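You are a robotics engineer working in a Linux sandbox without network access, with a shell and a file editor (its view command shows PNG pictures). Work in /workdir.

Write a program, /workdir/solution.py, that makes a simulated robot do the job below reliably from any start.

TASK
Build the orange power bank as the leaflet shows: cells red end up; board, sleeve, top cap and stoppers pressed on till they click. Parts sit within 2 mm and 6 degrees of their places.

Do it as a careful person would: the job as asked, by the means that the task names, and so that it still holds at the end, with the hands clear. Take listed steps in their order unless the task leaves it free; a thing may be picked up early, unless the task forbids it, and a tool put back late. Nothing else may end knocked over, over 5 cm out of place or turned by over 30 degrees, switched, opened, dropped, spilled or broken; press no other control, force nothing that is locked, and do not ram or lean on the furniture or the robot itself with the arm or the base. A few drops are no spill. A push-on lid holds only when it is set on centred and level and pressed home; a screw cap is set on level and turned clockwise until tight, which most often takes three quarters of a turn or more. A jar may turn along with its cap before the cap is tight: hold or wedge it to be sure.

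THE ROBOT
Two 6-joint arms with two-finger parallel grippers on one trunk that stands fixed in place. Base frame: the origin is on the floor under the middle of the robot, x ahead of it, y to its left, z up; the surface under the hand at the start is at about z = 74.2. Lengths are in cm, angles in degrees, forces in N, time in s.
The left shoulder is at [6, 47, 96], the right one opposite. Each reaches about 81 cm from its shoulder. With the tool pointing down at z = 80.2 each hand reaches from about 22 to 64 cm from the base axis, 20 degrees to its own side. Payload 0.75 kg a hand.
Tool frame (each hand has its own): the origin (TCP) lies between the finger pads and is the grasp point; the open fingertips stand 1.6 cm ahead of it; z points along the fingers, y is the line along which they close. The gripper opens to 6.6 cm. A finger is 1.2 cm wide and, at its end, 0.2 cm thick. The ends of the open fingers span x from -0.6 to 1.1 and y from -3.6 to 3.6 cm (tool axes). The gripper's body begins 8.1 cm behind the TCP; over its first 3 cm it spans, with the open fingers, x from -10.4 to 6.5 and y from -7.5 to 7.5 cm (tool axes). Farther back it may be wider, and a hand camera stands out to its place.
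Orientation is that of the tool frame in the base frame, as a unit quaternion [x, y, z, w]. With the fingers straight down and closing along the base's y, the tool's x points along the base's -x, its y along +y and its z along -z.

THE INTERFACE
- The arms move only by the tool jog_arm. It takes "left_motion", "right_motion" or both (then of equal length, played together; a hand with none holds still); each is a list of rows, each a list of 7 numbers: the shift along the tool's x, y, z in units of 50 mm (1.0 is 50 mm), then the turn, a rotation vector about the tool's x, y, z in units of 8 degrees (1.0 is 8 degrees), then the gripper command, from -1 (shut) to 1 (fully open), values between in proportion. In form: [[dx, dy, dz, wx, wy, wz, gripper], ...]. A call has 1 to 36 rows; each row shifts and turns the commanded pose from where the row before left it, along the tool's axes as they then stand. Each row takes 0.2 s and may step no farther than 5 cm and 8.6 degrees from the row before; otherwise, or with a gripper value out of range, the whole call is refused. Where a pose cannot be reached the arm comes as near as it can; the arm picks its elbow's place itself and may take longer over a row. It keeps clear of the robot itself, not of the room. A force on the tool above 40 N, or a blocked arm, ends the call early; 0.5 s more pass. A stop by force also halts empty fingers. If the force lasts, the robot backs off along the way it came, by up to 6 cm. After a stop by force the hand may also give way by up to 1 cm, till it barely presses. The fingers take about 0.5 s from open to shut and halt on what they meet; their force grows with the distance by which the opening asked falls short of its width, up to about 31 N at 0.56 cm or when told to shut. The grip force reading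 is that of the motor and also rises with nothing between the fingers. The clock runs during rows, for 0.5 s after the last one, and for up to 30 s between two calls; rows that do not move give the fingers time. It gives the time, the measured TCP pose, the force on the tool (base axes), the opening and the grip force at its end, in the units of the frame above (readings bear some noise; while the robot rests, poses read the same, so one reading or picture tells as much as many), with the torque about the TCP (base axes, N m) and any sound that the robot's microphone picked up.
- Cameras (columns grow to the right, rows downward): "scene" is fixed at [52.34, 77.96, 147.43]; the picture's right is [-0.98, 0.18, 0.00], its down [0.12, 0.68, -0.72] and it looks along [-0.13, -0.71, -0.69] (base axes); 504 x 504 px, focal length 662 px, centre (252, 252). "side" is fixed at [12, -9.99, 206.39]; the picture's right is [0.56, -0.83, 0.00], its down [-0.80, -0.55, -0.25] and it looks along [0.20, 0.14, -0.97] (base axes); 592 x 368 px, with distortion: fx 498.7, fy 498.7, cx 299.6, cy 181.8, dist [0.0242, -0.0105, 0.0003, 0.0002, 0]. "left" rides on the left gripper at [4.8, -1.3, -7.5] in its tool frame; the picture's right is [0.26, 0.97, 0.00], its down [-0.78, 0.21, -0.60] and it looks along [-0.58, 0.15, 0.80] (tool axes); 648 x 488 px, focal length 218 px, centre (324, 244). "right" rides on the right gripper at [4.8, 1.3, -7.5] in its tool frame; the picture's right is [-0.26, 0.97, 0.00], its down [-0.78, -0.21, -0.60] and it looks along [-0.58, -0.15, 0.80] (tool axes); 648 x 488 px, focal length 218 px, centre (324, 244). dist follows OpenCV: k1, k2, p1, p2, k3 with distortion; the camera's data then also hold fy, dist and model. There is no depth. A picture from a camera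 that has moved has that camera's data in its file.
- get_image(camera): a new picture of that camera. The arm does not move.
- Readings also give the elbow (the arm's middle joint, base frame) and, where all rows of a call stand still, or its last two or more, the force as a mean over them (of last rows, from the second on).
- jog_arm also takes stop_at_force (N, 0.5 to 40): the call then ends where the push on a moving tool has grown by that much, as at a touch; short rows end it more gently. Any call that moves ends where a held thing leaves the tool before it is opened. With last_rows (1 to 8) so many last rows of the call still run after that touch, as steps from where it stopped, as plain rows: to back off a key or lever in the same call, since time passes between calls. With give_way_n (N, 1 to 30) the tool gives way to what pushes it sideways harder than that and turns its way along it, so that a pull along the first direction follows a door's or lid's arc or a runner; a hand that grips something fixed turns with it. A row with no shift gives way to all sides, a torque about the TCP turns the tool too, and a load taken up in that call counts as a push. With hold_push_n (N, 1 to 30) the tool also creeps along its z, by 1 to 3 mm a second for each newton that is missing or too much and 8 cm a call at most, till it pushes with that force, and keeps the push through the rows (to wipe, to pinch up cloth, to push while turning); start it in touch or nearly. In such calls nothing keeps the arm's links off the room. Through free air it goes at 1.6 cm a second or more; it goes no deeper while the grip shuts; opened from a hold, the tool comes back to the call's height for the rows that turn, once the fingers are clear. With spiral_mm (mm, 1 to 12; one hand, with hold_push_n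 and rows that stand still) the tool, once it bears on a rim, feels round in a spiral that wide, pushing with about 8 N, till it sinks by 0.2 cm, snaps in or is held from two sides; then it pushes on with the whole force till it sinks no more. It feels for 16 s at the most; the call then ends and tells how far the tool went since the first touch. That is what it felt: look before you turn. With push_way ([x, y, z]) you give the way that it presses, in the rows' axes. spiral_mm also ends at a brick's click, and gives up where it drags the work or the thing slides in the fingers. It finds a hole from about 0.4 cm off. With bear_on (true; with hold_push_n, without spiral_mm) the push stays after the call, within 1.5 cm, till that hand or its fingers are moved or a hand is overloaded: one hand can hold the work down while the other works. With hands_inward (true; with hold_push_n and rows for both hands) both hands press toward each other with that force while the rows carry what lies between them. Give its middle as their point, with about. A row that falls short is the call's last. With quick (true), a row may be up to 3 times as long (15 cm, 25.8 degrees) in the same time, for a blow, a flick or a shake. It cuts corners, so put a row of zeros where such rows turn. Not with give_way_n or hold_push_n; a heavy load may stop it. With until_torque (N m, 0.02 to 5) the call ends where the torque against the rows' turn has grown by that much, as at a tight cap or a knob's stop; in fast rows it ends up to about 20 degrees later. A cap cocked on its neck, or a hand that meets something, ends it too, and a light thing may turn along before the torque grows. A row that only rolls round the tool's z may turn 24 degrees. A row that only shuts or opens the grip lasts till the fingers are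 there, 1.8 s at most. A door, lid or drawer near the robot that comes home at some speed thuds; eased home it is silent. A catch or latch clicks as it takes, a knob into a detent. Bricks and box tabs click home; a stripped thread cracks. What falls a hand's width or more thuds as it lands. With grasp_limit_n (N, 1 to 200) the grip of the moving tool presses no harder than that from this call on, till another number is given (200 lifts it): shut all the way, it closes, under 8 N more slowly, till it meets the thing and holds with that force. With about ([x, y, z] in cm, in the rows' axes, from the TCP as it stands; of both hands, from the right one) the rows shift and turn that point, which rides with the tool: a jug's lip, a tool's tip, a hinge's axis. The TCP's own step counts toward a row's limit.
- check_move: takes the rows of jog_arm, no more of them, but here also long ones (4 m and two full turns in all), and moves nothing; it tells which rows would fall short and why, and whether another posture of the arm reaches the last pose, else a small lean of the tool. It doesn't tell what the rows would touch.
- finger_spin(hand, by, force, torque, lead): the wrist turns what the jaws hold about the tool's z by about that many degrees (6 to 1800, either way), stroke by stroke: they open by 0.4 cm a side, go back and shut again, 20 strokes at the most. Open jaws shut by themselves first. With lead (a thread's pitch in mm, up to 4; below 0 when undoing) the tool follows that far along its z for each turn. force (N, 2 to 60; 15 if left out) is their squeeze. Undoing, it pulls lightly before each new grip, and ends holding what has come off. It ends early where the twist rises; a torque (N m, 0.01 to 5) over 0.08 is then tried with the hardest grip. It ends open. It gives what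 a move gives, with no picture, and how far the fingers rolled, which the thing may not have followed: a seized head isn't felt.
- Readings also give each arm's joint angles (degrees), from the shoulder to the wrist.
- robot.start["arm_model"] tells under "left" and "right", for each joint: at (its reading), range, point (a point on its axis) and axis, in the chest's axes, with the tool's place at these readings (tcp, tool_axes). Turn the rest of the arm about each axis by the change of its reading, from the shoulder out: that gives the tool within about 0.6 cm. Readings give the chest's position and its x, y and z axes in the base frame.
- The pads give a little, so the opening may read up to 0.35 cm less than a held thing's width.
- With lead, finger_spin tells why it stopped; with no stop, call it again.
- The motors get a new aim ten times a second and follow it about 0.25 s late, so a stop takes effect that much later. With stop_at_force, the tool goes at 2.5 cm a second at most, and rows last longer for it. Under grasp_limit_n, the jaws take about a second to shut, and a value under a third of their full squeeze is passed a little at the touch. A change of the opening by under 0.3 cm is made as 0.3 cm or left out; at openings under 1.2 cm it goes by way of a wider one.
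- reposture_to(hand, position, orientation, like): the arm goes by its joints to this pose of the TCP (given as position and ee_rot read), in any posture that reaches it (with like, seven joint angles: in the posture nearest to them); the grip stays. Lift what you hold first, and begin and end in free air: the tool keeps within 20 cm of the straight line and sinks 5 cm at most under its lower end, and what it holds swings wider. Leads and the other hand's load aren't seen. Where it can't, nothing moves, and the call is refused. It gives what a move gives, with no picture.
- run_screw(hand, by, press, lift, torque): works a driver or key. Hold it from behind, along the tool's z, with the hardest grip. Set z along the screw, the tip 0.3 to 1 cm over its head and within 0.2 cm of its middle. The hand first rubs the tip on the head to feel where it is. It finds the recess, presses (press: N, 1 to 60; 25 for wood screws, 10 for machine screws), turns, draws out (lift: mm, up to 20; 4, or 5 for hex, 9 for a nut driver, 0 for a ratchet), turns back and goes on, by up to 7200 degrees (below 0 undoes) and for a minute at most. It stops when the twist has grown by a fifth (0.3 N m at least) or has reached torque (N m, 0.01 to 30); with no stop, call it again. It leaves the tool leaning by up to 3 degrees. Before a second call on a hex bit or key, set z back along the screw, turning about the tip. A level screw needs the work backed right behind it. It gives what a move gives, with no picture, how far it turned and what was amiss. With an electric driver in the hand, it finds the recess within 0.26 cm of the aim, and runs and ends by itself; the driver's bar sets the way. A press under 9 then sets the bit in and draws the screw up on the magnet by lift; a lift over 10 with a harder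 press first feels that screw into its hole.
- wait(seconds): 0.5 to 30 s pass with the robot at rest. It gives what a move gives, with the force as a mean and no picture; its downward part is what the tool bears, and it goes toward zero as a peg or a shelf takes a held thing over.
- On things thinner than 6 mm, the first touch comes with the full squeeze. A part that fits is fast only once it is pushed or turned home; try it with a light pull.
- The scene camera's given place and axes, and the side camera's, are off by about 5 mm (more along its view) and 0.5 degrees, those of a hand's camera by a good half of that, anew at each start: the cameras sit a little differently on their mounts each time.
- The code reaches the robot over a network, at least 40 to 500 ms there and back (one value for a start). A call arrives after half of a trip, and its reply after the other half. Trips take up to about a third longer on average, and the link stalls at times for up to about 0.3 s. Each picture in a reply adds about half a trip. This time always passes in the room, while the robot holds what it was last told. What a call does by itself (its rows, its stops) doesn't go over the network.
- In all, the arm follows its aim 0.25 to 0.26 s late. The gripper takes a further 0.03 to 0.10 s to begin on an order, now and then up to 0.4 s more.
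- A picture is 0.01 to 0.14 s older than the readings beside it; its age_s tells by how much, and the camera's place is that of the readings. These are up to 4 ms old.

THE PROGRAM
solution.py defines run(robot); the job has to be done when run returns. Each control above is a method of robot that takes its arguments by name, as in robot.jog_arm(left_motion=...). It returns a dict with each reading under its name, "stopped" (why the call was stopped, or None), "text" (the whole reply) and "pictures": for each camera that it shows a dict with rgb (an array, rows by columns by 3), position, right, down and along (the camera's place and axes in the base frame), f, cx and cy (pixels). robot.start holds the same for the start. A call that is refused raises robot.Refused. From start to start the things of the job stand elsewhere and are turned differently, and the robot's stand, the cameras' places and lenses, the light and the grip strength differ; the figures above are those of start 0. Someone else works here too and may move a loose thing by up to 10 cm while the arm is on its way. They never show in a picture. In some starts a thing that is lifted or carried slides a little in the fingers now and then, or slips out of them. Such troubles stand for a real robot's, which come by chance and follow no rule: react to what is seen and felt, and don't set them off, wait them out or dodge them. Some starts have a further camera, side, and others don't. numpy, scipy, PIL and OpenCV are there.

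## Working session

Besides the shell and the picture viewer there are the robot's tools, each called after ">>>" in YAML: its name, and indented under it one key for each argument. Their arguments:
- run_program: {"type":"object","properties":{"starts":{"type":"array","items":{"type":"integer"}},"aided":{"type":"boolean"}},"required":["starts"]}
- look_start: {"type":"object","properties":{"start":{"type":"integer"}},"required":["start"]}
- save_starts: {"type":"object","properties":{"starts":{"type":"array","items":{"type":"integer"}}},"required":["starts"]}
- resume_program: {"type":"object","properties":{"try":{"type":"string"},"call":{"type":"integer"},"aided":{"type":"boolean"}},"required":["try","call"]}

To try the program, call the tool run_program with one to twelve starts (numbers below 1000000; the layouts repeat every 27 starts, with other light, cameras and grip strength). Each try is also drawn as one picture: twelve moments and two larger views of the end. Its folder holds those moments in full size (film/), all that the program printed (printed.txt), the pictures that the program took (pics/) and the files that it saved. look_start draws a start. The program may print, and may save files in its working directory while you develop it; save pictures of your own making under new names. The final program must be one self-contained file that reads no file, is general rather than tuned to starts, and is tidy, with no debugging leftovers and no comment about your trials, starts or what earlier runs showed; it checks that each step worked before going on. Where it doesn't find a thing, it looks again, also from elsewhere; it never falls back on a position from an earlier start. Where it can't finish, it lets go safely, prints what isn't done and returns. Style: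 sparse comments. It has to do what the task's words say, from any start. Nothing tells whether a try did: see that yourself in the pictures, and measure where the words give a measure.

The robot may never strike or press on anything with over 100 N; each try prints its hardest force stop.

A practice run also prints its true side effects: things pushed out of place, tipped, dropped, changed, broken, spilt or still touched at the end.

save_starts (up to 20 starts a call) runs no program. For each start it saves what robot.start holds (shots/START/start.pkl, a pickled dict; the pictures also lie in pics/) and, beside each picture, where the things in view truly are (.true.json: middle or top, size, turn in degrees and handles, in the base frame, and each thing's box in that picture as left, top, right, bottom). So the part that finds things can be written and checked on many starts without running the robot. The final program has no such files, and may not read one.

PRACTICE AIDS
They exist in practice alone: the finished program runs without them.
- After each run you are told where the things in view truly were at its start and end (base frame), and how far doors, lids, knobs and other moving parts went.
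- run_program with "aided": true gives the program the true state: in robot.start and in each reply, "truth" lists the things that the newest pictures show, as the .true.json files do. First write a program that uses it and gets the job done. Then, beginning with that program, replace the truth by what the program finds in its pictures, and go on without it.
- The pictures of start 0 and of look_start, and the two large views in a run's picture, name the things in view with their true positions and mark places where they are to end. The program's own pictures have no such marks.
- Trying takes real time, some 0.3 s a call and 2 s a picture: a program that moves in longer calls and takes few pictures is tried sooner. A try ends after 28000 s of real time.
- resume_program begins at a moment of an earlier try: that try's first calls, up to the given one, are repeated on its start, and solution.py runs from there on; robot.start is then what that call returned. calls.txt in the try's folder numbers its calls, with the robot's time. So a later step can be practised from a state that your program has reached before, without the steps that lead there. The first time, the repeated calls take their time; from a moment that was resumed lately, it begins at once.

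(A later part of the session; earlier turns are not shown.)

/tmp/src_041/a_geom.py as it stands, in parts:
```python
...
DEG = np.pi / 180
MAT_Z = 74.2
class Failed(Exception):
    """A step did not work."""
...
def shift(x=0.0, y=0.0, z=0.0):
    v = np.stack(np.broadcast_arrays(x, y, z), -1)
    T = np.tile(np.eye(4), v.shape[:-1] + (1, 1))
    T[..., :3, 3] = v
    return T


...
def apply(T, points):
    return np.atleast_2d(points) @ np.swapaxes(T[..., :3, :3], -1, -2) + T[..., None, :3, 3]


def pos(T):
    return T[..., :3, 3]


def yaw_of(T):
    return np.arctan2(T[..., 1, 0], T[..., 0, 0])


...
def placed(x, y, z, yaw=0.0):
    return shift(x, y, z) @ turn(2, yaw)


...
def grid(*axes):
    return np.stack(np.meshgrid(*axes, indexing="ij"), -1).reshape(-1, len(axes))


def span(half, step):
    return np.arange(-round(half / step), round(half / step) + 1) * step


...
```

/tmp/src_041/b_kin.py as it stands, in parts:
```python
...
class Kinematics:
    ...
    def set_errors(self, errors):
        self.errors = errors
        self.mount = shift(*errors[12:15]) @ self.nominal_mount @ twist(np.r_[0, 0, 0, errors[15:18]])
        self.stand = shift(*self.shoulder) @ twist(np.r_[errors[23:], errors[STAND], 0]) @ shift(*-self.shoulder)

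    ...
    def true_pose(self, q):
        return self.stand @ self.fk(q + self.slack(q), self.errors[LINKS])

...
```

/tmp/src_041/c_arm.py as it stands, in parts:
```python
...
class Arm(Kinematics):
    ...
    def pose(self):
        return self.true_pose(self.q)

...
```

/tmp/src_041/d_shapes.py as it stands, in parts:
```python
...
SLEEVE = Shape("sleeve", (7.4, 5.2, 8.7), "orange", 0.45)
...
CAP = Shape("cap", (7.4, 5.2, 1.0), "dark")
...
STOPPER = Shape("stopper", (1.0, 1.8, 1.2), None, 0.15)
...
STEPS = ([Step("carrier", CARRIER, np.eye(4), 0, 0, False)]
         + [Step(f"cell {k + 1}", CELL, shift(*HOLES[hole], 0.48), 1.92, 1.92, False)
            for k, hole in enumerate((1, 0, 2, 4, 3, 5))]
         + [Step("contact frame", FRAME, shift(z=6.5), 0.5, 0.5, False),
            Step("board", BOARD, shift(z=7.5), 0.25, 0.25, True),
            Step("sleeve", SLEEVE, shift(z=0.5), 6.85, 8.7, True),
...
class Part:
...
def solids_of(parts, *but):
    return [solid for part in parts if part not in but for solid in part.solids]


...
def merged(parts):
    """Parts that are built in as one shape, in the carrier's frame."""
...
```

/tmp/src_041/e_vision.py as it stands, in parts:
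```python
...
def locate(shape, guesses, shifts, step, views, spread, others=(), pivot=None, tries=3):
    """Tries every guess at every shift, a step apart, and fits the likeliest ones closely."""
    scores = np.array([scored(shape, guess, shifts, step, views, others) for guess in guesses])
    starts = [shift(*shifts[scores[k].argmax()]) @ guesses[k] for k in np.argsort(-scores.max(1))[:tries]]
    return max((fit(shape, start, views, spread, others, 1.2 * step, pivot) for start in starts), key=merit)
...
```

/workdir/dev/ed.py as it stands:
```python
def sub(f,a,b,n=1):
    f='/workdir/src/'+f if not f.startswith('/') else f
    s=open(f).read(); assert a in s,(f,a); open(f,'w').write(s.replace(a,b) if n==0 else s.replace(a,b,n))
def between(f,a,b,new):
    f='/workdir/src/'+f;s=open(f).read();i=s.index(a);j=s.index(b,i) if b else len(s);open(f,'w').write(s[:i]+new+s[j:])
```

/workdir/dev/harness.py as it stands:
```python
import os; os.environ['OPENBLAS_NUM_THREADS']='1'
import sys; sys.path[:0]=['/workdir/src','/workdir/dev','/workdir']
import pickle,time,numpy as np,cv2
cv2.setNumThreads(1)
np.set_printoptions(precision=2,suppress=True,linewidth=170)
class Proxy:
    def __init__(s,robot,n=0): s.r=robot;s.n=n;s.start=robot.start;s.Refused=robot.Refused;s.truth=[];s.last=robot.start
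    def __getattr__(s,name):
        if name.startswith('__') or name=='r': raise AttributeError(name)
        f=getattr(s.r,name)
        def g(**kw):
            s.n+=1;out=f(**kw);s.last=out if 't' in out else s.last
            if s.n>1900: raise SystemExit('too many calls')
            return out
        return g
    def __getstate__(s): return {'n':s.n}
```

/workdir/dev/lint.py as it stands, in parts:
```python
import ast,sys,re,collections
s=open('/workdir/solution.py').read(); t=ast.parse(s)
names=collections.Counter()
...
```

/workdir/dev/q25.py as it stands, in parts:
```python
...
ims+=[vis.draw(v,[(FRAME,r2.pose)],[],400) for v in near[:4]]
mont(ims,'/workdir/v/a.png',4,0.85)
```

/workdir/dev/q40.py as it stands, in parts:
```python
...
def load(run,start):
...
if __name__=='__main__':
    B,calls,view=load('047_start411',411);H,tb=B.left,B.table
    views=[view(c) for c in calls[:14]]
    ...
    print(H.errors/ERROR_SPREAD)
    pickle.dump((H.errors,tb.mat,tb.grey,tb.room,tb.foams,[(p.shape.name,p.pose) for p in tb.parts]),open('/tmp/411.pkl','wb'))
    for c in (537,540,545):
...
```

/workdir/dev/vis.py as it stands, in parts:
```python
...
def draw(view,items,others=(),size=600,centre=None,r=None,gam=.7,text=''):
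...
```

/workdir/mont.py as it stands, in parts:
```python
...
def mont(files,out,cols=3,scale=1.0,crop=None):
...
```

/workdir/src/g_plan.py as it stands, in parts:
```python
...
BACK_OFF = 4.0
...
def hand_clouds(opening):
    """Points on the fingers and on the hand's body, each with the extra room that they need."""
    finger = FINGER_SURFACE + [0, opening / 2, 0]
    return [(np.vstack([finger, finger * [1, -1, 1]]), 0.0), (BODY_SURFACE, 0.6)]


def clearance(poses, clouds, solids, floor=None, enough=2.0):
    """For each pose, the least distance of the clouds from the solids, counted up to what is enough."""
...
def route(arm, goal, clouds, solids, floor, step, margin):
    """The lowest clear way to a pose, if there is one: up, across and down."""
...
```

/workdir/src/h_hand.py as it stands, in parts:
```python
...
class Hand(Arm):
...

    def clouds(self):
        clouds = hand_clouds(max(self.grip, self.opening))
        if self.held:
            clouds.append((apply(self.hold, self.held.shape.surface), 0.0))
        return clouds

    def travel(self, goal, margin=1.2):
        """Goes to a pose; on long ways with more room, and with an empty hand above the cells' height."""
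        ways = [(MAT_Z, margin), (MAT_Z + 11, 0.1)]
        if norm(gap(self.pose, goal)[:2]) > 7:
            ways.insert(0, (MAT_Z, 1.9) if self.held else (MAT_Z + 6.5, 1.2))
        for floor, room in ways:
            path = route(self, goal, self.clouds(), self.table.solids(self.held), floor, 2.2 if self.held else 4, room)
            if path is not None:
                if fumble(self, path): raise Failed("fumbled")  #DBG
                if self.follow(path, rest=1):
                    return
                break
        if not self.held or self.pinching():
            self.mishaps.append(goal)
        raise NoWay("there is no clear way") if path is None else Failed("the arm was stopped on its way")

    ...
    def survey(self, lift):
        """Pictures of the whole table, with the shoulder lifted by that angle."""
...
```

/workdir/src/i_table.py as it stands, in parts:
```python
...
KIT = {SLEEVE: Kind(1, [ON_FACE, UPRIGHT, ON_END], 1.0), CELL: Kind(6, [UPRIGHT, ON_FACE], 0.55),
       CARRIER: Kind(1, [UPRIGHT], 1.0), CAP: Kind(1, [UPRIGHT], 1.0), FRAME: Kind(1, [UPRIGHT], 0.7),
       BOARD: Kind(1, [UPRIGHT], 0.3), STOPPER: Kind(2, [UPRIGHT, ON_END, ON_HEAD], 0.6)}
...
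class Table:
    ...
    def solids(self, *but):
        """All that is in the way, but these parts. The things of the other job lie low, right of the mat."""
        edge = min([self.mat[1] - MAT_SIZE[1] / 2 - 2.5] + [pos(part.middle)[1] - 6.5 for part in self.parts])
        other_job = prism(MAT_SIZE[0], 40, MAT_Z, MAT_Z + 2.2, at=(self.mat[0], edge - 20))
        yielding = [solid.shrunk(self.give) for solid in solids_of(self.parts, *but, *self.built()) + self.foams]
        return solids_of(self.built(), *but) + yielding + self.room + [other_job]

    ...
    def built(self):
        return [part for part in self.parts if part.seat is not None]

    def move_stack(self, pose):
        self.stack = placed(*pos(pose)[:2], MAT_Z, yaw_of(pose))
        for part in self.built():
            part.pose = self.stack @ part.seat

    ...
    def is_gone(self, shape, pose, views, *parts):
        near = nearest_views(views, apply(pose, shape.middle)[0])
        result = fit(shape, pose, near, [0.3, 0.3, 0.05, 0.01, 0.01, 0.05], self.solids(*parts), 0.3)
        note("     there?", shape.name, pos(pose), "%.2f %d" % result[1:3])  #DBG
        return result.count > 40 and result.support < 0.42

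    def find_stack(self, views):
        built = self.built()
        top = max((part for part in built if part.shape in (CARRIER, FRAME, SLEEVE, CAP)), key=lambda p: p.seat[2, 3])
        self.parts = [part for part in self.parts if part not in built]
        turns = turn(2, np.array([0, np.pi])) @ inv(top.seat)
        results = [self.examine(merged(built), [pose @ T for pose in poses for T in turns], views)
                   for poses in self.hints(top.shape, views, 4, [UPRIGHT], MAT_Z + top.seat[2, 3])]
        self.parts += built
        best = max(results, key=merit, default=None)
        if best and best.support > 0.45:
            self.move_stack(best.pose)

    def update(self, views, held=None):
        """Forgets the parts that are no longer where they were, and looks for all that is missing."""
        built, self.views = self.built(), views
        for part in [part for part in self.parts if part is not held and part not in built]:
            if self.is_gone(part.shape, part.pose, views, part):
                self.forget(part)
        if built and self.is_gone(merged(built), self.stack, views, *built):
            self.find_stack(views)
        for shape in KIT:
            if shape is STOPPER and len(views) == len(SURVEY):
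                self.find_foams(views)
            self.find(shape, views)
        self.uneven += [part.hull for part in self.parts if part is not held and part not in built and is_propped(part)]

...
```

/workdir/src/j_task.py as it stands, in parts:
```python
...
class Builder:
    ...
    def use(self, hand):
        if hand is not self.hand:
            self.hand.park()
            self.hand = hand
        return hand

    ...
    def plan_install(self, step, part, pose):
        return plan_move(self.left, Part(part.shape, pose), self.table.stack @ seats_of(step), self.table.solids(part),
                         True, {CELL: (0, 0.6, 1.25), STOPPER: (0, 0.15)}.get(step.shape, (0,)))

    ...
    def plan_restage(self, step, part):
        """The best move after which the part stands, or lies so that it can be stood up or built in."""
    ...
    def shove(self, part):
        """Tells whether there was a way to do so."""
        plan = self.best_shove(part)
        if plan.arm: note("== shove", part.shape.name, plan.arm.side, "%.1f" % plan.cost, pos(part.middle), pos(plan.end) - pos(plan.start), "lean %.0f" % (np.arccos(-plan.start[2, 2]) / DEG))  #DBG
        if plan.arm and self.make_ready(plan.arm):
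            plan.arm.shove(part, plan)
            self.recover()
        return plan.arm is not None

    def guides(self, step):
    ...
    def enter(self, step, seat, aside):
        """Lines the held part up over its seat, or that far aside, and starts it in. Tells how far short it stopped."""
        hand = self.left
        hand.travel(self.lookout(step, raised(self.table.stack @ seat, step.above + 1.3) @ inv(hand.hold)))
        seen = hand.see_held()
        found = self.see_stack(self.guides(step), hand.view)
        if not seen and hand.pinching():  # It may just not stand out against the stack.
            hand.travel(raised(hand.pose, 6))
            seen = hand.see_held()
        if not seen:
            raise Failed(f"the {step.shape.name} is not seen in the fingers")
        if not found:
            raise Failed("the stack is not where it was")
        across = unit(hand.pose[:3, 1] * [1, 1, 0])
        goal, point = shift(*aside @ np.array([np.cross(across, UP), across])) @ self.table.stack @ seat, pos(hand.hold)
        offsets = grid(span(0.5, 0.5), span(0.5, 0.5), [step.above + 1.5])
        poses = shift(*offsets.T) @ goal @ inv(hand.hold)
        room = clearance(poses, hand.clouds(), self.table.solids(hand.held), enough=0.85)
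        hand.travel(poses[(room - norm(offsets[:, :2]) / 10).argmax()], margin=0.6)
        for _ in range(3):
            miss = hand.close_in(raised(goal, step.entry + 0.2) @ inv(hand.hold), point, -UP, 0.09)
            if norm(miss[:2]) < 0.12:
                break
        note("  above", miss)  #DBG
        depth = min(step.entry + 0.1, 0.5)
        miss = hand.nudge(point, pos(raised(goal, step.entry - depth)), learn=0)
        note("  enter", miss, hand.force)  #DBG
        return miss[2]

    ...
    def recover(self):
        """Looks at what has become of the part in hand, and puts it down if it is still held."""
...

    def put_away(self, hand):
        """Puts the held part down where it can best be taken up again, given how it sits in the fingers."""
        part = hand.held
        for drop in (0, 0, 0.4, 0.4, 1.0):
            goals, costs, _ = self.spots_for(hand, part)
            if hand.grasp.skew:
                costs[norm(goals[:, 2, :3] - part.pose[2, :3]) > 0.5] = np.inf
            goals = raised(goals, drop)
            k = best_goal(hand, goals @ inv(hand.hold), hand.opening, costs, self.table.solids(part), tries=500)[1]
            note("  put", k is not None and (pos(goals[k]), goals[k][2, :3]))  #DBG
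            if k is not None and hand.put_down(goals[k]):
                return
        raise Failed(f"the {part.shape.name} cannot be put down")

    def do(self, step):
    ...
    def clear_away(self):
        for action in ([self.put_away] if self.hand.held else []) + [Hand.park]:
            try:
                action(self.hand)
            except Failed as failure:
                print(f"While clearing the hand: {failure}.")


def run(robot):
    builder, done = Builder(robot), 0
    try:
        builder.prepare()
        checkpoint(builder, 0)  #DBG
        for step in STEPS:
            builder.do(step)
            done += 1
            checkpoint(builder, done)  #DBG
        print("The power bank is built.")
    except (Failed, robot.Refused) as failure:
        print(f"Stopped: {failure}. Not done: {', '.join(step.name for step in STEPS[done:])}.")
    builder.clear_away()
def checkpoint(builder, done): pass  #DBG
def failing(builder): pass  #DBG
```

```bash
cd /workdir/dev; cat > q41.py <<'E'
from q40 import *
import vis
from mont import mont
B,calls,view=load('047_start411',411);H,tb=B.left,B.table;B.hand=H
e,tb.mat,tb.grey,tb.room,tb.foams,parts=pickle.load(open('/tmp/411.pkl','rb'));H.set_errors(e)
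sh={s.name:s for s in KIT}
st=Part(STOPPER,parts[-1][1])
tb.parts=[]
for s in STEPS[:-2]:
    p=Part(s.shape,None);p.seat=s.seat;tb.parts.append(p)
tb.move_stack(placed(32,11.4,MAT_Z,-54*DEG))
v=view(537)
top=[p for p in tb.parts if p.shape in (CAP,SLEEVE)]
shape=merged(top)
r=locate(shape,[placed(32,9,MAT_Z,y*DEG) for y in range(0,180,4)],grid(span(4,.1),span(5,.1),[0]),0.1,[v],[0.5,0.5,0.015,0.001,0.001,0.1],[])
print(pos(r.pose),yaw_of(r.pose)/DEG,r.support,r.count)
tb.move_stack(r.pose)
v2=view(540,2.6)
ims=[vis.draw(v,[(shape,r.pose),(STOPPER,st.pose)],[],600),vis.draw(v2,[(shape,r.pose),(STOPPER,st.pose)],[],600)]
mont(ims,'/workdir/v/a.png',2,1)
p=Part(STOPPER,None);p.seat=min((s.seat for s in STEPS[-2:]),key=lambda T:pos(tb.stack@T)[1]);tb.parts.append(p);tb.move_stack(tb.stack)
tb.parts.append(st)
H.q=v.q;H.opening=6.59;H.grip=2.6
print('goal clearance',[clearance(v2.tool[None],[c],solids_of(tb.built()),enough=9) for c in hand_clouds(2.6)+hand_clouds(6.6)])
for floor,room in [(MAT_Z+6.5,1.2),(MAT_Z,1.2),(MAT_Z+11,.1)]:
    path=route(H,v2.tool,H.clouds(),tb.solids(),floor,4,room)
    print(floor,room,None if path is None else len(path))
    if path is not None:
        P=H.true_pose(path)
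        for T,q in zip(P,path): print(pos(T),q/DEG,[clearance(T[None],[c],solids_of(tb.built()),enough=9)[0].round(2) for c in hand_clouds(2.6)+hand_clouds(6.6)[:1]])
pickle.dump(tb.stack,open('/tmp/411s.pkl','wb'))
E
python q41.py
```

```text
[30.51  6.9  74.2 ] 88.12331921057897 0.5730874158088888 137.7612967364355
goal clearance [array([1]), array([4]), array([2]), array([4])]
80.7 1.2 21
[31.64  4.7  90.39] [56.67 33.31 71.89  5.43 75.99 51.69] [np.int64(4), np.int64(9), np.int64(4)]
[31.64  4.7  91.29] [56.67 32.83 70.97  5.41 77.39 51.82] [np.int64(5), np.int64(9), np.int64(5)]
[31.64  4.7  92.29] [56.68 32.33 69.86  5.38 78.98 51.97] [np.int64(6), np.int64(9), np.int64(6)]
[31.64  4.7  92.29] [56.68 32.33 69.86  5.38 78.98 51.97] [np.int64(6), np.int64(9), np.int64(6)]
[31.51  4.57 91.96] [57.17 32.82 69.63  4.65 79.02 54.86] [np.int64(5), np.int64(9), np.int64(6)]
[31.18  4.24 91.16] [58.42 34.04 69.04  2.83 79.13 62.07] [np.int64(5), np.int64(9), np.int64(5)]
[30.84  3.92 90.37] [59.66 35.26 68.46  1.01 79.23 69.29] [np.int64(4), np.int64(9), np.int64(4)]
[30.5  3.6 89.6] [60.9  36.47 67.87 -0.82 79.34 76.5 ] [np.int64(3), np.int64(9), np.int64(4)]
[30.15  3.29 88.83] [62.15 37.69 67.28 -2.64 79.44 83.71] [np.int64(2), np.int64(9), np.int64(3)]
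[29.79  2.97 88.09] [63.39 38.91 66.7  -4.47 79.54 90.93] [np.int64(2), np.int64(9), np.int64(2)]
[29.43  2.65 87.36] [64.63 40.13 66.11 -6.29 79.65 98.14] [np.int64(1), np.int64(9), np.int64(2)]
[29.06  2.34 86.64] [ 65.88  41.34  65.53  -8.11  79.75 105.36] [np.int64(1), np.int64(9), np.int64(1)]
[28.68  2.02 85.94] [ 67.12  42.56  64.94  -9.94  79.86 112.57] [np.int64(0), np.int64(9), np.int64(1)]
[28.29  1.7  85.25] [ 68.36  43.78  64.36 -11.76  79.96 119.78] [np.int64(0), np.int64(8), np.int64(1)]
[27.9   1.38 84.57] [ 69.61  44.99  63.77 -13.59  80.07 127.  ] [np.int64(1), np.int64(8), np.int64(2)]
[27.73  1.26 84.31] [ 70.1   45.48  63.54 -14.32  80.11 129.88] [np.int64(1), np.int64(8), np.int64(2)]
[27.73  1.26 84.31] [ 70.1   45.48  63.54 -14.32  80.11 129.88] [np.int64(1), np.int64(8), np.int64(2)]
[27.73  1.26 84.11] [ 70.1   45.64  63.64 -14.32  79.85 129.95] [np.int64(1), np.int64(8), np.int64(2)]
[27.73  1.26 82.97] [ 70.1   46.55  64.19 -14.38  78.44 130.31] [np.int64(1), np.int64(7), np.int64(2)]
[27.73  1.26 81.64] [ 70.09  47.69  64.71 -14.46  76.83 130.73] [np.int64(1), np.int64(5), np.int64(2)]
[27.73  1.26 80.31] [ 70.08  48.91  65.08 -14.54  75.29 131.14] [np.int64(1), np.int64(4), np.int64(2)]
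74.2 1.2 21
[31.64  4.7  90.39] [56.67 33.31 71.89  5.43 75.99 51.69] [np.int64(4), np.int64(9), np.int64(4)]
[31.64  4.7  91.29] [56.67 32.83 70.97  5.41 77.39 51.82] [np.int64(5), np.int64(9), np.int64(5)]
[31.64  4.7  92.29] [56.68 32.33 69.86  5.38 78.98 51.97] [np.int64(6), np.int64(9), np.int64(6)]
[31.64  4.7  92.29] [56.68 32.33 69.86  5.38 78.98 51.97] [np.int64(6), np.int64(9), np.int64(6)]
[31.51  4.57 91.96] [57.17 32.82 69.63  4.65 79.02 54.86] [np.int64(5), np.int64(9), np.int64(6)]
[31.18  4.24 91.16] [58.42 34.04 69.04  2.83 79.13 62.07] [np.int64(5), np.int64(9), np.int64(5)]
[30.84  3.92 90.37] [59.66 35.26 68.46  1.01 79.23 69.29] [np.int64(4), np.int64(9), np.int64(4)]
[30.5  3.6 89.6] [60.9  36.47 67.87 -0.82 79.34 76.5 ] [np.int64(3), np.int64(9), np.int64(4)]
[30.15  3.29 88.83] [62.15 37.69 67.28 -2.64 79.44 83.71] [np.int64(2), np.int64(9), np.int64(3)]
[29.79  2.97 88.09] [63.39 38.91 66.7  -4.47 79.54 90.93] [np.int64(2), np.int64(9), np.int64(2)]
[29.43  2.65 87.36] [64.63 40.13 66.11 -6.29 79.65 98.14] [np.int64(1), np.int64(9), np.int64(2)]
[29.06  2.34 86.64] [ 65.88  41.34  65.53  -8.11  79.75 105.36] [np.int64(1), np.int64(9), np.int64(1)]
[28.68  2.02 85.94] [ 67.12  42.56  64.94  -9.94  79.86 112.57] [np.int64(0), np.int64(9), np.int64(1)]
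[28.29  1.7  85.25] [ 68.36  43.78  64.36 -11.76  79.96 119.78] [np.int64(0), np.int64(8), np.int64(1)]
[27.9   1.38 84.57] [ 69.61  44.99  63.77 -13.59  80.07 127.  ] [np.int64(1), np.int64(8), np.int64(2)]
[27.73  1.26 84.31] [ 70.1   45.48  63.54 -14.32  80.11 129.88] [np.int64(1), np.int64(8), np.int64(2)]
[27.73  1.26 84.31] [ 70.1   45.48  63.54 -14.32  80.11 129.88] [np.int64(1), np.int64(8), np.int64(2)]
[27.73  1.26 84.11] [ 70.1   45.64  63.64 -14.32  79.85 129.95] [np.int64(1), np.int64(8), np.int64(2)]
[27.73  1.26 82.97] [ 70.1   46.55  64.19 -14.38  78.44 130.31] [np.int64(1), np.int64(7), np.int64(2)]
[27.73  1.26 81.64] [ 70.09  47.69  64.71 -14.46  76.83 130.73] [np.int64(1), np.int64(5), np.int64(2)]
[27.73  1.26 80.31] [ 70.08  48.91  65.08 -14.54  75.29 131.14] [np.int64(1), np.int64(4), np.int64(2)]
85.2 0.1 18
[31.49  4.58 90.14] [57.17 33.74 71.6   4.71 76.14 54.53] [np.int64(3), np.int64(9), np.int64(4)]
[31.14  4.28 89.79] [58.41 34.67 70.63  2.89 76.91 61.68] [np.int64(3), np.int64(9), np.int64(4)]
[30.78  3.97 89.45] [59.66 35.59 69.66  1.07 77.67 68.83] [np.int64(3), np.int64(9), np.int64(3)]
[30.43  3.67 89.13] [60.9  36.52 68.69 -0.75 78.44 75.98] [np.int64(3), np.int64(9), np.int64(3)]
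[30.08  3.36 88.83] [62.15 37.45 67.72 -2.57 79.2  83.12] [np.int64(2), np.int64(9), np.int64(3)]
[29.72  3.04 88.55] [63.39 38.38 66.75 -4.39 79.97 90.27] [np.int64(2), np.int64(9), np.int64(3)]
[29.37  2.72 88.28] [64.64 39.3  65.78 -6.21 80.73 97.42] [np.int64(2), np.int64(9), np.int64(3)]
[29.01  2.4  88.03] [ 65.88  40.23  64.81  -8.03  81.5  104.56] [np.int64(2), np.int64(9), np.int64(3)]
[28.64  2.07 87.79] [ 67.13  41.16  63.84  -9.85  82.26 111.71] [np.int64(2), np.int64(9), np.int64(2)]
[28.27  1.74 87.58] [ 68.38  42.09  62.87 -11.67  83.03 118.86] [np.int64(2), np.int64(9), np.int64(2)]
[27.89  1.39 87.38] [ 69.62  43.01  61.9  -13.48  83.79 126.01] [np.int64(2), np.int64(9), np.int64(3)]
[27.73  1.26 87.31] [ 70.12  43.39  61.52 -14.21  84.1  128.87] [np.int64(2), np.int64(9), np.int64(3)]
[27.73  1.26 87.31] [ 70.12  43.39  61.52 -14.21  84.1  128.87] [np.int64(2), np.int64(9), np.int64(3)]
[27.73  1.26 86.96] [ 70.12  43.61  61.79 -14.22  83.61 128.99] [np.int64(2), np.int64(9), np.int64(3)]
[27.73  1.26 85.56] [ 70.11  44.56  62.79 -14.26  81.73 129.47] [np.int64(1), np.int64(9), np.int64(2)]
[27.73  1.26 83.81] [ 70.1   45.87  63.8  -14.34  79.47 130.05] [np.int64(1), np.int64(7), np.int64(2)]
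[27.73  1.26 82.06] [ 70.09  47.32  64.56 -14.43  77.33 130.6 ] [np.int64(1), np.int64(6), np.int64(2)]
[27.73  1.26 80.31] [ 70.08  48.91  65.08 -14.54  75.29 131.14] [np.int64(1), np.int64(4), np.int64(2)]
```

View /workdir/v/a.png

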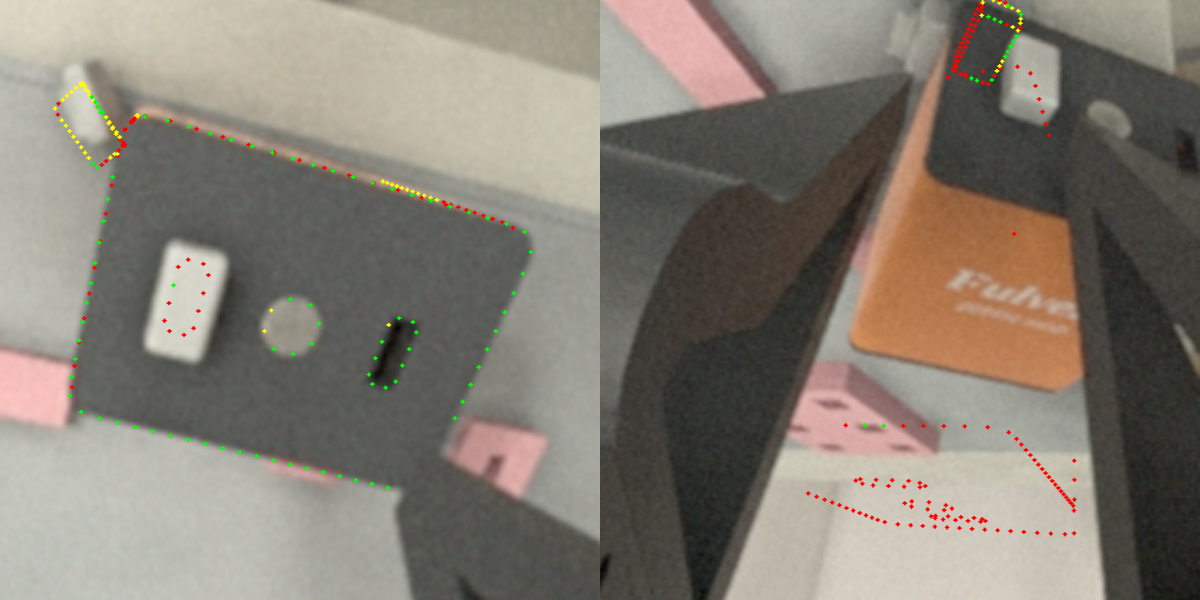

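```bash
cd /workdir/dev; cat > q42.py <<'E'
from q40 import *
B,calls,view=load('047_start411',411);H,tb=B.left,B.table;B.hand=H
e,tb.mat,tb.grey,tb.room,tb.foams,parts=pickle.load(open('/tmp/411.pkl','rb'));H.set_errors(e)
st=Part(STOPPER,parts[-1][1])
tb.parts=[]
for s in STEPS[:-2]:
    p=Part(s.shape,None);p.seat=s.seat;tb.parts.append(p)
tb.move_stack(pickle.load(open('/tmp/411s.pkl','rb')))
v2=view(540);v=view(537)
p=Part(STOPPER,None);p.seat=min((s.seat for s in STEPS[-2:]),key=lambda T:pos(tb.stack@T)[1]);tb.parts.append(p);tb.move_stack(tb.stack)
tb.parts.append(st)
H.q=v.q;H.opening=6.59;H.grip=2.6
if __name__=='__main__':
    plan=B.plan_install(STEPS[-1],st,st.pose);print('direct',plan.cost)
    B.right_ready=True
    hand,pl=B.plan_restage(STEPS[-1],st);print('restage',hand.side,pl.cost)
    for P in (plan,pl):
        if P.grasp is not None: print(pos(st.pose@P.grasp.pose@shift(z=-BACK_OFF)),(st.pose@P.grasp.pose)[:3,2],P.grasp.opening,P.grasp.skew)
    print('was',pos(v2.tool),v2.tool[:3,2])
    rng=np.random.default_rng(0)
    for k in range(8):
        goal=shift(*rng.normal(0,.15,3)*(k>0))@v2.tool
        path=route(H,goal,H.clouds(),tb.solids(),MAT_Z+6.5,4,1.2)
        if path is None: path=route(H,goal,H.clouds(),tb.solids(),MAT_Z,4,1.2)
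        P=H.true_pose(path)
        print(len(path),'top %.1f'%pos(P)[:,2].max(),[clearance(P,hand_clouds(w)[:1],solids_of(tb.built()),enough=9.).min().round(2) for w in (6.6,4.6,3.4,2.6)])
E
python q42.py
```

```text
direct inf
restage left 14.152274560292662
[27.91  1.15 80.34] [ 0.16  0.27 -0.95] 3.0 0.17453292519943295
was [27.73  1.26 80.31] [ 0.17  0.26 -0.95]
21 top 92.3 [np.float64(1.52), np.float64(0.9), np.float64(0.67), np.float64(0.61)]
17 top 90.0 [np.float64(1.21), np.float64(0.64), np.float64(0.29), np.float64(0.22)]
21 top 92.3 [np.float64(1.35), np.float64(0.75), np.float64(0.51), np.float64(0.41)]
17 top 90.0 [np.float64(1.28), np.float64(0.77), np.float64(0.38), np.float64(0.26)]
17 top 90.0 [np.float64(1.28), np.float64(0.76), np.float64(0.44), np.float64(0.27)]
17 top 90.0 [np.float64(1.22), np.float64(0.7), np.float64(0.3), np.float64(0.19)]
21 top 92.3 [np.float64(1.48), np.float64(0.86), np.float64(0.61), np.float64(0.48)]
21 top 92.3 [np.float64(1.41), np.float64(0.85), np.float64(0.6), np.float64(0.56)]
```

```bash
cd /workdir; cp -r src /tmp/src_047; grep -n "class Failed" -A8 src/a_geom.py; cat dev/ed.py; grep -n "def merged" -A8 src/d_shapes.py; grep -h "there? stack" runs/04[0-6]_*/log.txt | awk '{s=$(NF-1);c=$NF; if (s<0.42 && c>40) g++; else k++} END {print g, k}'; grep -c "the stack is not where" runs/0[34]*_*/log.txt | grep -v ":0"
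```

```text
23:class Failed(Exception):
24-    """A step did not work."""
25-
26-
27-class NoWay(Failed):
28-    """The hand has not moved, for want of room."""
29-
30-
31-# ---------------------------------------------------------------- geometry
def sub(f,a,b,n=1):
    f='/workdir/src/'+f if not f.startswith('/') else f
    s=open(f).read(); assert a in s,(f,a); open(f,'w').write(s.replace(a,b) if n==0 else s.replace(a,b,n))
def between(f,a,b,new):
    f='/workdir/src/'+f;s=open(f).read();i=s.index(a);j=s.index(b,i) if b else len(s);open(f,'w').write(s[:i]+new+s[j:])
260:def merged(parts):
261-    """Parts that are built in as one shape, in the carrier's frame."""
262-    whole = Shape("stack", (7.4, 5.2, 7.0), None)
263-    for part in parts:
264-        samples = part.shape.samples @ part.seat[:3, :3].T
265-        samples[:, 0] += pos(part.seat)
266-        whole.samples = np.concatenate([whole.samples, samples])
267-        whole.cues = np.concatenate([whole.cues, part.shape.cues])
268-        whole.solids += [solid.moved(part.seat) for solid in part.shape.solids]
8 121
runs/031_start142/log.txt:3
runs/040_start206/log.txt:1
```

```bash
cd /workdir; python - <<'E'
import sys;sys.path.insert(0,'dev')
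from ed import *
sub('a_geom.py','''    """The hand has not moved, for want of room."""
''','''    """The hand has not moved, for want of room."""


class NoStack(Failed):
    """The stack is not seen under the hand."""


class Wrecked(Exception):
    """There is nothing left to build on."""
''')
between('h_hand.py','    def clouds(self):','    def travel(','''    def clouds(self):
        """Points on the hand and on what it holds; on empty fingers also where they are told to go."""
        if self.held:
            return hand_clouds(self.opening) + [(apply(self.hold, self.held.shape.surface), 0.0)]
        return hand_clouds(self.opening) + hand_clouds(self.grip)[:1]

''')
sub('i_table.py','''    def find_stack(self, views):''','''    def misses_stack(self):
        built = self.built()
        return built and self.is_gone(merged(built), self.stack, self.views, *built)

    def find_stack(self, views):''')
sub('i_table.py','''        if built and self.is_gone(merged(built), self.stack, views, *built):
''','''        if self.misses_stack():
''')
sub('j_task.py','raise Failed("the stack is not where it was")','raise NoStack("the stack is not where it was")')
sub('j_task.py','''    def put_away(self, hand):''','''    def seek_stack(self):
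        """Looks over the whole table for a stack that is not found nearby."""
        for lift in (6, 10):
            if self.table.misses_stack():
                self.table.update(self.use(self.left).survey(lift * DEG))
        if self.table.misses_stack():
            raise Wrecked("the stack has fallen over or is gone")

    def put_away(self, hand):''')
sub('j_task.py','''                    self.recover()
                trouble = None
''','''                    print(f"At {step.name}: {trouble}. Looking again.")
                    self.recover()
                if isinstance(trouble, NoStack):
                    self.seek_stack()
                trouble = None
''')
sub('j_task.py','''    except (Failed, robot.Refused) as failure:
''','''    except Wrecked as failure:
        print(f"Stopped: {failure}. The power bank is not built.")
    except (Failed, robot.Refused) as failure:
''')
E
cd dev; python q42.py; cd ..; python build.py dbg 6 1300; python - <<'E'
s=open('/workdir/solution.py').read()
s+='''
def run(robot):
    global PX
    st=pickle.load(open('/workdir/shots/411/start.pkl','rb'));now=dict(robot.start)
    class W:
        start={**st,**now};Refused=robot.Refused
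        def __getattr__(s,n): return getattr(robot,n)
    PX=Proxy(W());B=Builder(PX);H,tb=B.left,B.table;B.hand=H
    e,tb.mat,tb.grey,room,foams,parts=pickle.load(open('/tmp/411.pkl','rb'));H.set_errors(e);tb.levelled=True
    tb.room,tb.foams=room,foams
    for s in STEPS[:-2]:
        p=Part(s.shape,None);p.seat=s.seat;tb.parts.append(p)
    tb.move_stack(pickle.load(open('/tmp/411s.pkl','rb')))
    a,b=sorted(STEPS[-2:],key=lambda s:pos(tb.stack@s.seat)[1])
    p=Part(STOPPER,None);p.seat=a.seat;tb.parts.append(p);tb.move_stack(tb.stack)
    p=Part(STOPPER,parts[-1][1]);p.checked=True;tb.parts.append(p)
    B.first_views=[]
    try:
        B.do(b);print('built')
    except (Wrecked,Failed) as f: print('stopped',repr(f))
    B.clear_away()
'''
open('/workdir/solution.py','w').write(s)
E
```

```text
direct inf
restage left 14.152274560292662
[27.91  1.15 80.34] [ 0.16  0.27 -0.95] 3.0 0.17453292519943295
was [27.73  1.26 80.31] [ 0.17  0.26 -0.95]
18 top 90.1 [np.float64(2.43), np.float64(1.6), np.float64(1.21), np.float64(1.04)]
18 top 90.1 [np.float64(2.41), np.float64(1.6), np.float64(1.24), np.float64(1.09)]
18 top 90.1 [np.float64(2.24), np.float64(1.39), np.float64(0.97), np.float64(0.8)]
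18 top 90.1 [np.float64(2.62), np.float64(1.8), np.float64(1.42), np.float64(1.25)]
18 top 90.1 [np.float64(2.78), np.float64(1.95), np.float64(1.54), np.float64(1.35)]
18 top 90.1 [np.float64(2.54), np.float64(1.72), np.float64(1.35), np.float64(1.18)]
18 top 90.1 [np.float64(2.37), np.float64(1.52), np.float64(1.09), np.float64(0.9)]
18 top 90.1 [np.float64(2.22), np.float64(1.42), np.float64(1.09), np.float64(0.97)]
2562 lines
```

>>> resume_program:
  try: "047_start411"
  call: 537

```text
start 411: the program ran to its end; ended at 2233 s after 511 calls; force stops 2, the hardest at 41 N; side effects: none; picture: runs/049_start411/film.png
truly, at the start (base frame, cm): cell carrier middle [45.9, 17.2, 75.4], turned -125.0 degrees; lithium cell middle [61.4, 46.5, 74.9], turned 178.0 degrees; lithium cell middle [54.2, 19.2, 77.4], turned -70.0 degrees; lithium cell middle [49.1, 4.3, 77.4], turned -38.0 degrees; lithium cell middle [35.2, 26.5, 77.4], turned 27.0 degrees; lithium cell middle [36.8, 22.0, 77.4], turned 106.0 degrees; lithium cell middle [30.7, 22.7, 77.4], turned 177.0 degrees; contact frame middle [42.4, 1.8, 74.8], turned -73.0 degrees; charger board middle [42.6, -6.7, 75.0], turned -155.0 degrees; case sleeve middle [57.3, 2.9, 76.8], turned 89.0 degrees; top cap middle [38.2, 34.2, 74.7], turned -176.0 degrees; dust stopper middle [29.1, 2.5, 74.8], turned -42.0 degrees; dust stopper middle [57.5, 14.1, 74.8], turned -80.0 degrees; upper cover middle [33.5, -14.0, 74.7], turned -90.0 degrees; back shell middle [50.5, -14.5, 75.1], turned -90.0 degrees; lower cover middle [33.5, -24.0, 74.7], turned -90.0 degrees
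truly, at the end (base frame, cm): cell carrier middle [31.8, 6.2, 75.4], turned -91.0 degrees; lithium cell middle [32.9, 8.3, 77.9], turned -85.0 degrees; lithium cell middle [32.9, 6.1, 77.9], turned -55.0 degrees; lithium cell middle [32.8, 3.9, 77.9], turned -125.0 degrees; lithium cell middle [30.8, 8.4, 77.9], turned 152.0 degrees; lithium cell middle [30.7, 4.0, 77.9], turned 54.0 degrees; lithium cell middle [30.7, 6.2, 77.9], turned 159.0 degrees; contact frame middle [31.8, 6.2, 81.3], turned -91.0 degrees; charger board middle [31.8, 6.2, 82.5], turned -92.0 degrees; case sleeve middle [31.8, 6.2, 79.1], turned -91.0 degrees; top cap middle [31.8, 6.2, 83.4], turned 89.0 degrees; dust stopper middle [31.8, 8.2, 84.0], turned -89.0 degrees; dust stopper middle [31.7, 4.2, 84.0], turned 89.0 degrees; speaker box middle [33.5, -37.0, 75.2], turned -90.0 degrees; camera window middle [33.0, -31.0, 75.1], turned -90.0 degrees; board cleaner bottle middle [20.0, 71.3, 103.4], turned 0.0 degrees
At stopper 2: the fingers missed the stopper. Looking again.
At stopper 2: the fingers missed the stopper. Looking again.
At stopper 2: there is no clear way. Looking again.
At stopper 2: the stopper does not go in. Looking again.
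built
```

```bash
cd /workdir; grep -vE "there\?|^ \[|inspect1|hint|push [0-9]" runs/049_start411/log.txt | sed -E 's/ bias.*//; s/; the commanded pose.*//' | cut -c1-150 | head -150
```

```text
   TEXT taken
   TEXT taken
== restage stopper left 14.2 [28.53  2.22 74.16] -> [42.05 16.4  74.2 ] [0. 0. 1.] lean 18 skew 10
  see stopper #1 [-0.54 -0.33  0.01] [  0.    0.  -14.7] 0.54 61
  see stopper #2 [ 0.31  0.23 -0.01] [0.1 0.1 0.1] 0.56 58
  grip [-0.04 -0.08 -0.01] [-0.01 -0.2   0.08] 1.1 32.9
  put (array([42.05, 16.4 , 74.2 ]), array([0., 0., 1.]))
  see stopper #3 [ 0.5  -0.3  -0.01] [ 0.1 -0.1  6.9] 0.60 58
== restage stopper left 31.8 [41.75 16.77 74.74] -> [39.57 28.7  74.7 ] [-1.  0.  0.] lean 6 skew 0
  see stopper #8 [-0.03  0.01 -0.01] [ 0.1 -0.   0.5] 0.81 81
  grip [-0.03  0.02  0.01] [0.06 0.13 0.14] 1.6 32.4
  put (array([39.57, 28.7 , 74.7 ]), array([-1.,  0.,  0.]))
  held stopper #9 [ 0.   -0.02  0.05] [0.  0.1 0.1] 0.60 47
  see stopper #10 [-0.02  0.02  0.  ] [ 0.1 -0.   0.5] 0.78 74
== restage stopper left 12.6 [39.56 28.68 74.78] -> [37.55 25.5  74.2 ] [-0.  0.  1.] lean 36 skew 0
  see stopper #15 [ 0.06  0.03 -0.01] [-0.1  0.   0.1] 0.80 66
  grip [ 0.01 -0.21  0.25] [ 0.29 -0.41 -0.44] 1.63 33.5
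  put (array([37.55, 25.49, 74.28]), array([-0.16,  0.  ,  0.99]))
  held stopper #16 [ 0.03 -0.07  0.  ] [-3.  -0.4  0.2] 0.84 41
  see stopper #17 [-0.05  0.1  -0.01] [-0.3  0.1  0.9] 0.61 64
== restage stopper left 31.8 [37.57 25.42 74.75] -> [37.85 36.42 74.7 ] [-1.  0.  0.] lean 6 skew 0
  see stopper #22 [ 0.01 -0.01  0.01] [ 0.1 -0.1 -0.4] 0.85 55
  grip [ 0.01 -0.04  0.08] [-0.27  0.04  0.09] 1.03 32.3
  put (array([37.85, 36.42, 74.7 ]), array([-1.,  0.,  0.]))
  held stopper #23 [-0.02 -0.01 -0.02] [-1.6 -2.9  0.2] 0.71 30
  see stopper #24 [-0.   -0.01  0.  ] [ 0.3 -0.3  0.6] 0.82 66
== restage stopper left 11.4 [37.82 36.4  74.81] -> [37.5  34.31 74.2 ] [-0.  0.  1.] lean 36 skew 0
  see stopper #29 [ 0.04  0.07 -0.  ] [ 0.1 -0.1 -0.8] 0.84 66
  grip [ 0.08 -0.34  0.25] [ 0.75 -0.41 -0.72] 1.63 33.0
  put (array([37.55, 25.49, 74.28]), array([-0.16,  0.  ,  0.99]))
  held stopper #30 [ 0.03 -0.09 -0.03] [-3.  -0.4  0.2] 0.88 41
  see stopper #31 [-0.02  0.11 -0.  ] [-0.1 -0.1 -0.6] 0.67 65
== restage stopper left 32.3 [37.53 25.4  74.76] -> [36.05 30.8  74.7 ] [-1.  0.  0.] lean 0 skew 0
  see stopper #36 [ 0.02  0.01 -0.01] [ 0.  -0.2  0.6] 0.75 80
  grip [ 0.   -0.04  0.  ] [0.01 0.1  0.24] 1.6 32.6
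  put (array([36.05, 30.8 , 74.7 ]), array([-1.,  0.,  0.]))
  held stopper #37 [-0.06  0.02 -0.03] [ 3.4  0.5 -0.6] 0.55 50
  see stopper #38 [ 0.05 -0.08  0.01] [0.1 0.1 0.8] 0.77 76
== restage stopper left 10.7 [36.17 30.7  74.78] -> [37.58 31.5  74.2 ] [-0. -0.  1.] lean 36 skew 0
  see stopper #43 [-0.03 -0.07 -0.01] [ 0.2  0.  -1.1] 0.90 66
   TEXT stopped in row 1 (left hand): the force on the tool passed its limit at 40 N (the readings are from after the stop)
  grip [0.25 0.24 0.25] [-0.25 -0.44  0.79] 2.77 0.2
!!  stopper 2 the fingers missed the stopper
   at call 185
== restage stopper left 23.2 [36.57 30.7  74.76] -> [34.5  28.31 74.2 ] [-0.  0.  1.] lean 36 skew 0
  see stopper #52 [-0.01 -0.1  -0.01] [ 0.2  0.  -1.1] 0.88 66
   TEXT stopped in row 1 (left hand): the force on the tool passed its limit at 41 N (the readings are from after the stop)
  grip [0.2  0.18 0.3 ] [-0.27 -0.64  0.62] 2.77 0.0
!!  stopper 2 the fingers missed the stopper
   at call 218
== stopper 2 44.9 [36.86 30.63 74.77] lean 42 1.8 2.0
  see stopper #61 [ 0.   -0.12  0.01] [-0.  -0.   0.1] 0.89 50
  grip [0.03 0.09 0.1 ] [ 0.22 -0.26  0.19] 1.63 33.2
  held stopper #62 [-0.   -0.06 -0.03] [-4.   0.2 -0.2] 0.79 24
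  stack stack #62 [0.18 0.08 0.  ] [-0.   0.   2.4] 0.75 81
  above [-0.02  0.02 -0.09]
  enter [ 0.04 -0.02  0.31] [-1.7  0.6  5.4]
  lower [0.02 0.01 0.32] [ 3.8 -8.  -0.3]
  held stopper #63 [ 0.   -0.06  0.12] [-4.3 -0.1  0.1] 0.70 27
  seen [-0.01 -0.08  0.44 -4.06  0.14  0.42]
!!  stopper 2 there is no clear way
   at call 261
  held stopper #64 [ 0.   -0.02  0.03] [-2.3 -0.1  0.2] 0.82 34
  put (array([31.39, 23.32, 74.7 ]), array([-1.,  0.,  0.]))
  held stopper #69 [0.01 0.05 0.01] [ 7.9 -2.3 -0. ] 0.99 26
  put (array([37.62, 23.83, 74.28]), array([-0.16,  0.  ,  0.99]))
  held stopper #70 [-0.02  0.03  0.03] [-0.7 -0.6 -0.3] 0.57 26
  see stopper #71 [-0.08  0.    0.01] [ 0.1 -0.   0.7] 0.73 55
== stopper 2 2.4 [37.6  23.84 74.22] lean 0 1.8 0.0
  see stopper #76 [-0.05  0.01  0.01] [-0.  -0.  -0.3] 0.80 50
  grip [-0.1   0.1  -0.09] [ 0.13 -0.19 -0.25] 1.6 32.9
  held stopper #77 [-0.01  0.01  0.05] [ 5.6 -0.2 -0.4] 0.68 36
  stack stack #77 [-0.06 -0.06  0.01] [0.  0.  0.5] 0.66 95
  above [-0.04 -0.    0.01]
  enter [ 0.06 -0.06  0.48] [-6.2  9.3  8.9]
  held stopper #78 [-0.01  0.03  0.01] [4.1 0.2 0. ] 0.68 36
  stack stack #78 [ 0.07 -0.09  0.02] [0. 0. 0.] 0.67 102
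  above [-0.01 -0.06 -0.01]
  enter [ 0.07 -0.11  0.56] [-5.4  8.4  7.8]
  rise 0.04
  held stopper #79 [ 0.   -0.05  0.05] [-5.3  0.4  0.6] 0.56 37
  stack stack #79 [ 0.01 -0.    0.01] [ 0.  -0.   0.1] 0.70 103
  above [ 0.03 -0.03  0.04]
  enter [ 0.1  -0.06  0.48] [-5.2  9.3  8.6]
  held stopper #80 [-0.    0.02 -0.06] [ 3.6 -0.1 -0.2] 0.72 37
  stack stack #80 [ 0.06 -0.05  0.01] [ 0.   0.  -0.5] 0.70 100
  above [-0.    0.04  0.02]
  enter [ 0.13 -0.09  0.49] [-5.3  9.   7.8]
  held stopper #81 [ 0.01 -0.5  -0.03] [-12.4  -0.1   0.1] 0.75 34
  stack stack #81 [ 0.09 -0.02  0.02] [ 0.  -0.  -0.1] 0.62 105
  above [0.06 0.04 0.01]
  enter [ 0.11 -0.02  0.38] [-5.3  8.8  6.3]
  lower [-0.01 -0.2   0.36] [-1.3  2.4 11.3]
  held stopper #82 [-0.02  0.52  0.33] [ 5.2 -0.1 -0.2] 0.78 36
  seen [ 0.19  0.57  0.75  4.8  -0.56 -0.18]
  held stopper #83 [-0.01  0.01 -0.02] [ 5.2 -0.1 -0.5] 0.73 37
  stack stack #83 [-0.08 -0.09  0.02] [ 0.  -0.  -0.4] 0.72 76
  above [-0.03  0.07  0.02]
  enter [0.11 0.01 0.64] [-7.1 11.2 10.6]
  held stopper #84 [-0.    0.   -0.04] [2.3 0.3 0.5] 0.55 37
  stack stack #84 [ 0.07 -0.07  0.02] [ 0.  -0.   0.1] 0.63 113
  above [ 0.03 -0.02  0.05]
  enter [ 0.12 -0.06  0.62] [-6.2 10.2  9.8]
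  held stopper #85 [-0.01  0.08 -0.02] [5.9 0.3 0.3] 0.53 36
  stack stack #85 [ 0.04 -0.08  0.01] [0.  0.  0.2] 0.72 98
  above [ 0.05  0.01 -0.02]
  enter [ 0.23 -0.12  0.59] [-5.4  8.6 10.4]
  held stopper #86 [ 0.1  -0.43  0.28] [-38.7  -0.3  -0.5] 0.91 26
  stack stack #86 [ 0.   -0.02  0.01] [ 0.   0.  -0.5] 0.69 124
  above [ 0.01  0.03 -0.01]
  enter [ 0.12 -0.04  0.68] [-7.1 12.  12.1]
!!  stopper 2 the stopper does not go in
   at call 384
  held stopper #87 [-0.1   0.4   0.17] [24.1  0.1  0.2] 0.98 33
  put (array([37.55, 23.9 , 74.2 ]), array([0., 0., 1.]))
  held stopper #92 [ 0.03 -0.03 -0.02] [-0.7 -0.8 -0.1] 0.65 32
  see stopper #93 [ 0.09 -0.06  0.01] [ 0.  -0.1 -0.3] 0.75 54
== stopper 2 2.4 [37.63 23.8  74.21] lean 0 1.8 0.0
  see stopper #98 [-0.   -0.01  0.01] [-0.  -0.1 -0.4] 0.75 50
  grip [-0.1   0.04 -0.06] [ 0.13  0.04 -0.3 ] 1.6 33.2
  held stopper #99 [-0.01  0.08  0.06] [ 9.7 -0.  -0.1] 0.62 36
  stack stack #99 [ 0.04 -0.07  0.01] [ 0.  -0.  -0.7] 0.69 85
  above [ 0.08 -0.02 -0.01]
  enter [ 0.12 -0.07  0.52] [-6.2  9.   7.6]
  held stopper #100 [-0.   -0.05  0.06] [-5.7  0.5  0.5] 0.56 36
  stack stack #100 [ 0.05 -0.02  0.01] [ 0.  -0.   0.6] 0.73 97
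  above [ 0.01 -0.01 -0.02]
  enter [ 0.12 -0.09  0.63] [-5.4  8.9  9.3]
  rise 0.11
  held stopper #101 [ 0.    0.07 -0.04] [ 5.9 -0.   0.1] 0.69 36
  stack stack #101 [ 0.04 -0.07  0.01] [ 0.  -0.  -0.4] 0.61 101
  above [ 0.07  0.04 -0.  ]
  enter [ 0.17 -0.07  0.42] [-5.6  8.5  6.5]
  held stopper #102 [-0.   -0.04  0.06] [-4.8  0.1  0.1] 0.50 36
  stack stack #102 [ 0.01 -0.02  0.01] [0.  0.  0.2] 0.67 105
  above [ 0.01 -0.01  0.08]
  enter [ 0.1  -0.07  0.51] [-5.4 10.3  9.1]
  held stopper #103 [ 0.    0.04 -0.08] [4.8 0.1 0.3] 0.59 36
  stack stack #103 [ 0.04 -0.01  0.02] [ 0.  -0.  -0.4] 0.68 112
  above [-0.06 -0.03  0.02]
  enter [ 0.   -0.03  0.12] [-4.8  6.7  3.8]
  lower [ 0.07 -0.06  0.12] [ 0.2  0.3 13.8]
  held stopper #104 [-0.   -0.01  0.1 ] [-5.2  0.  -0.2] 0.97 26
  seen [ 0.06  0.01  0.34 -5.    0.17 -0.16]
  stack stack #105 [ 0.04 -0.09  0.  ] [0.  0.  0.1] 0.73 136
  placed stopper #107 [ 0.02 -0.01  0.2 ] [-1.4 -0.6  0.4] 0.83 157
  pushed 0.37 [ 0.5 -1.5  4. ] False
  stack stack #108 [ 0.01 -0.04  0.01] [ 0.   0.1 -0.5] 0.86 108
  placed stopper #110 [ 0.04 -0.03  0.21] [-1.1 -0.7  1.5] 0.78 169
   TEXT heard: snap
```

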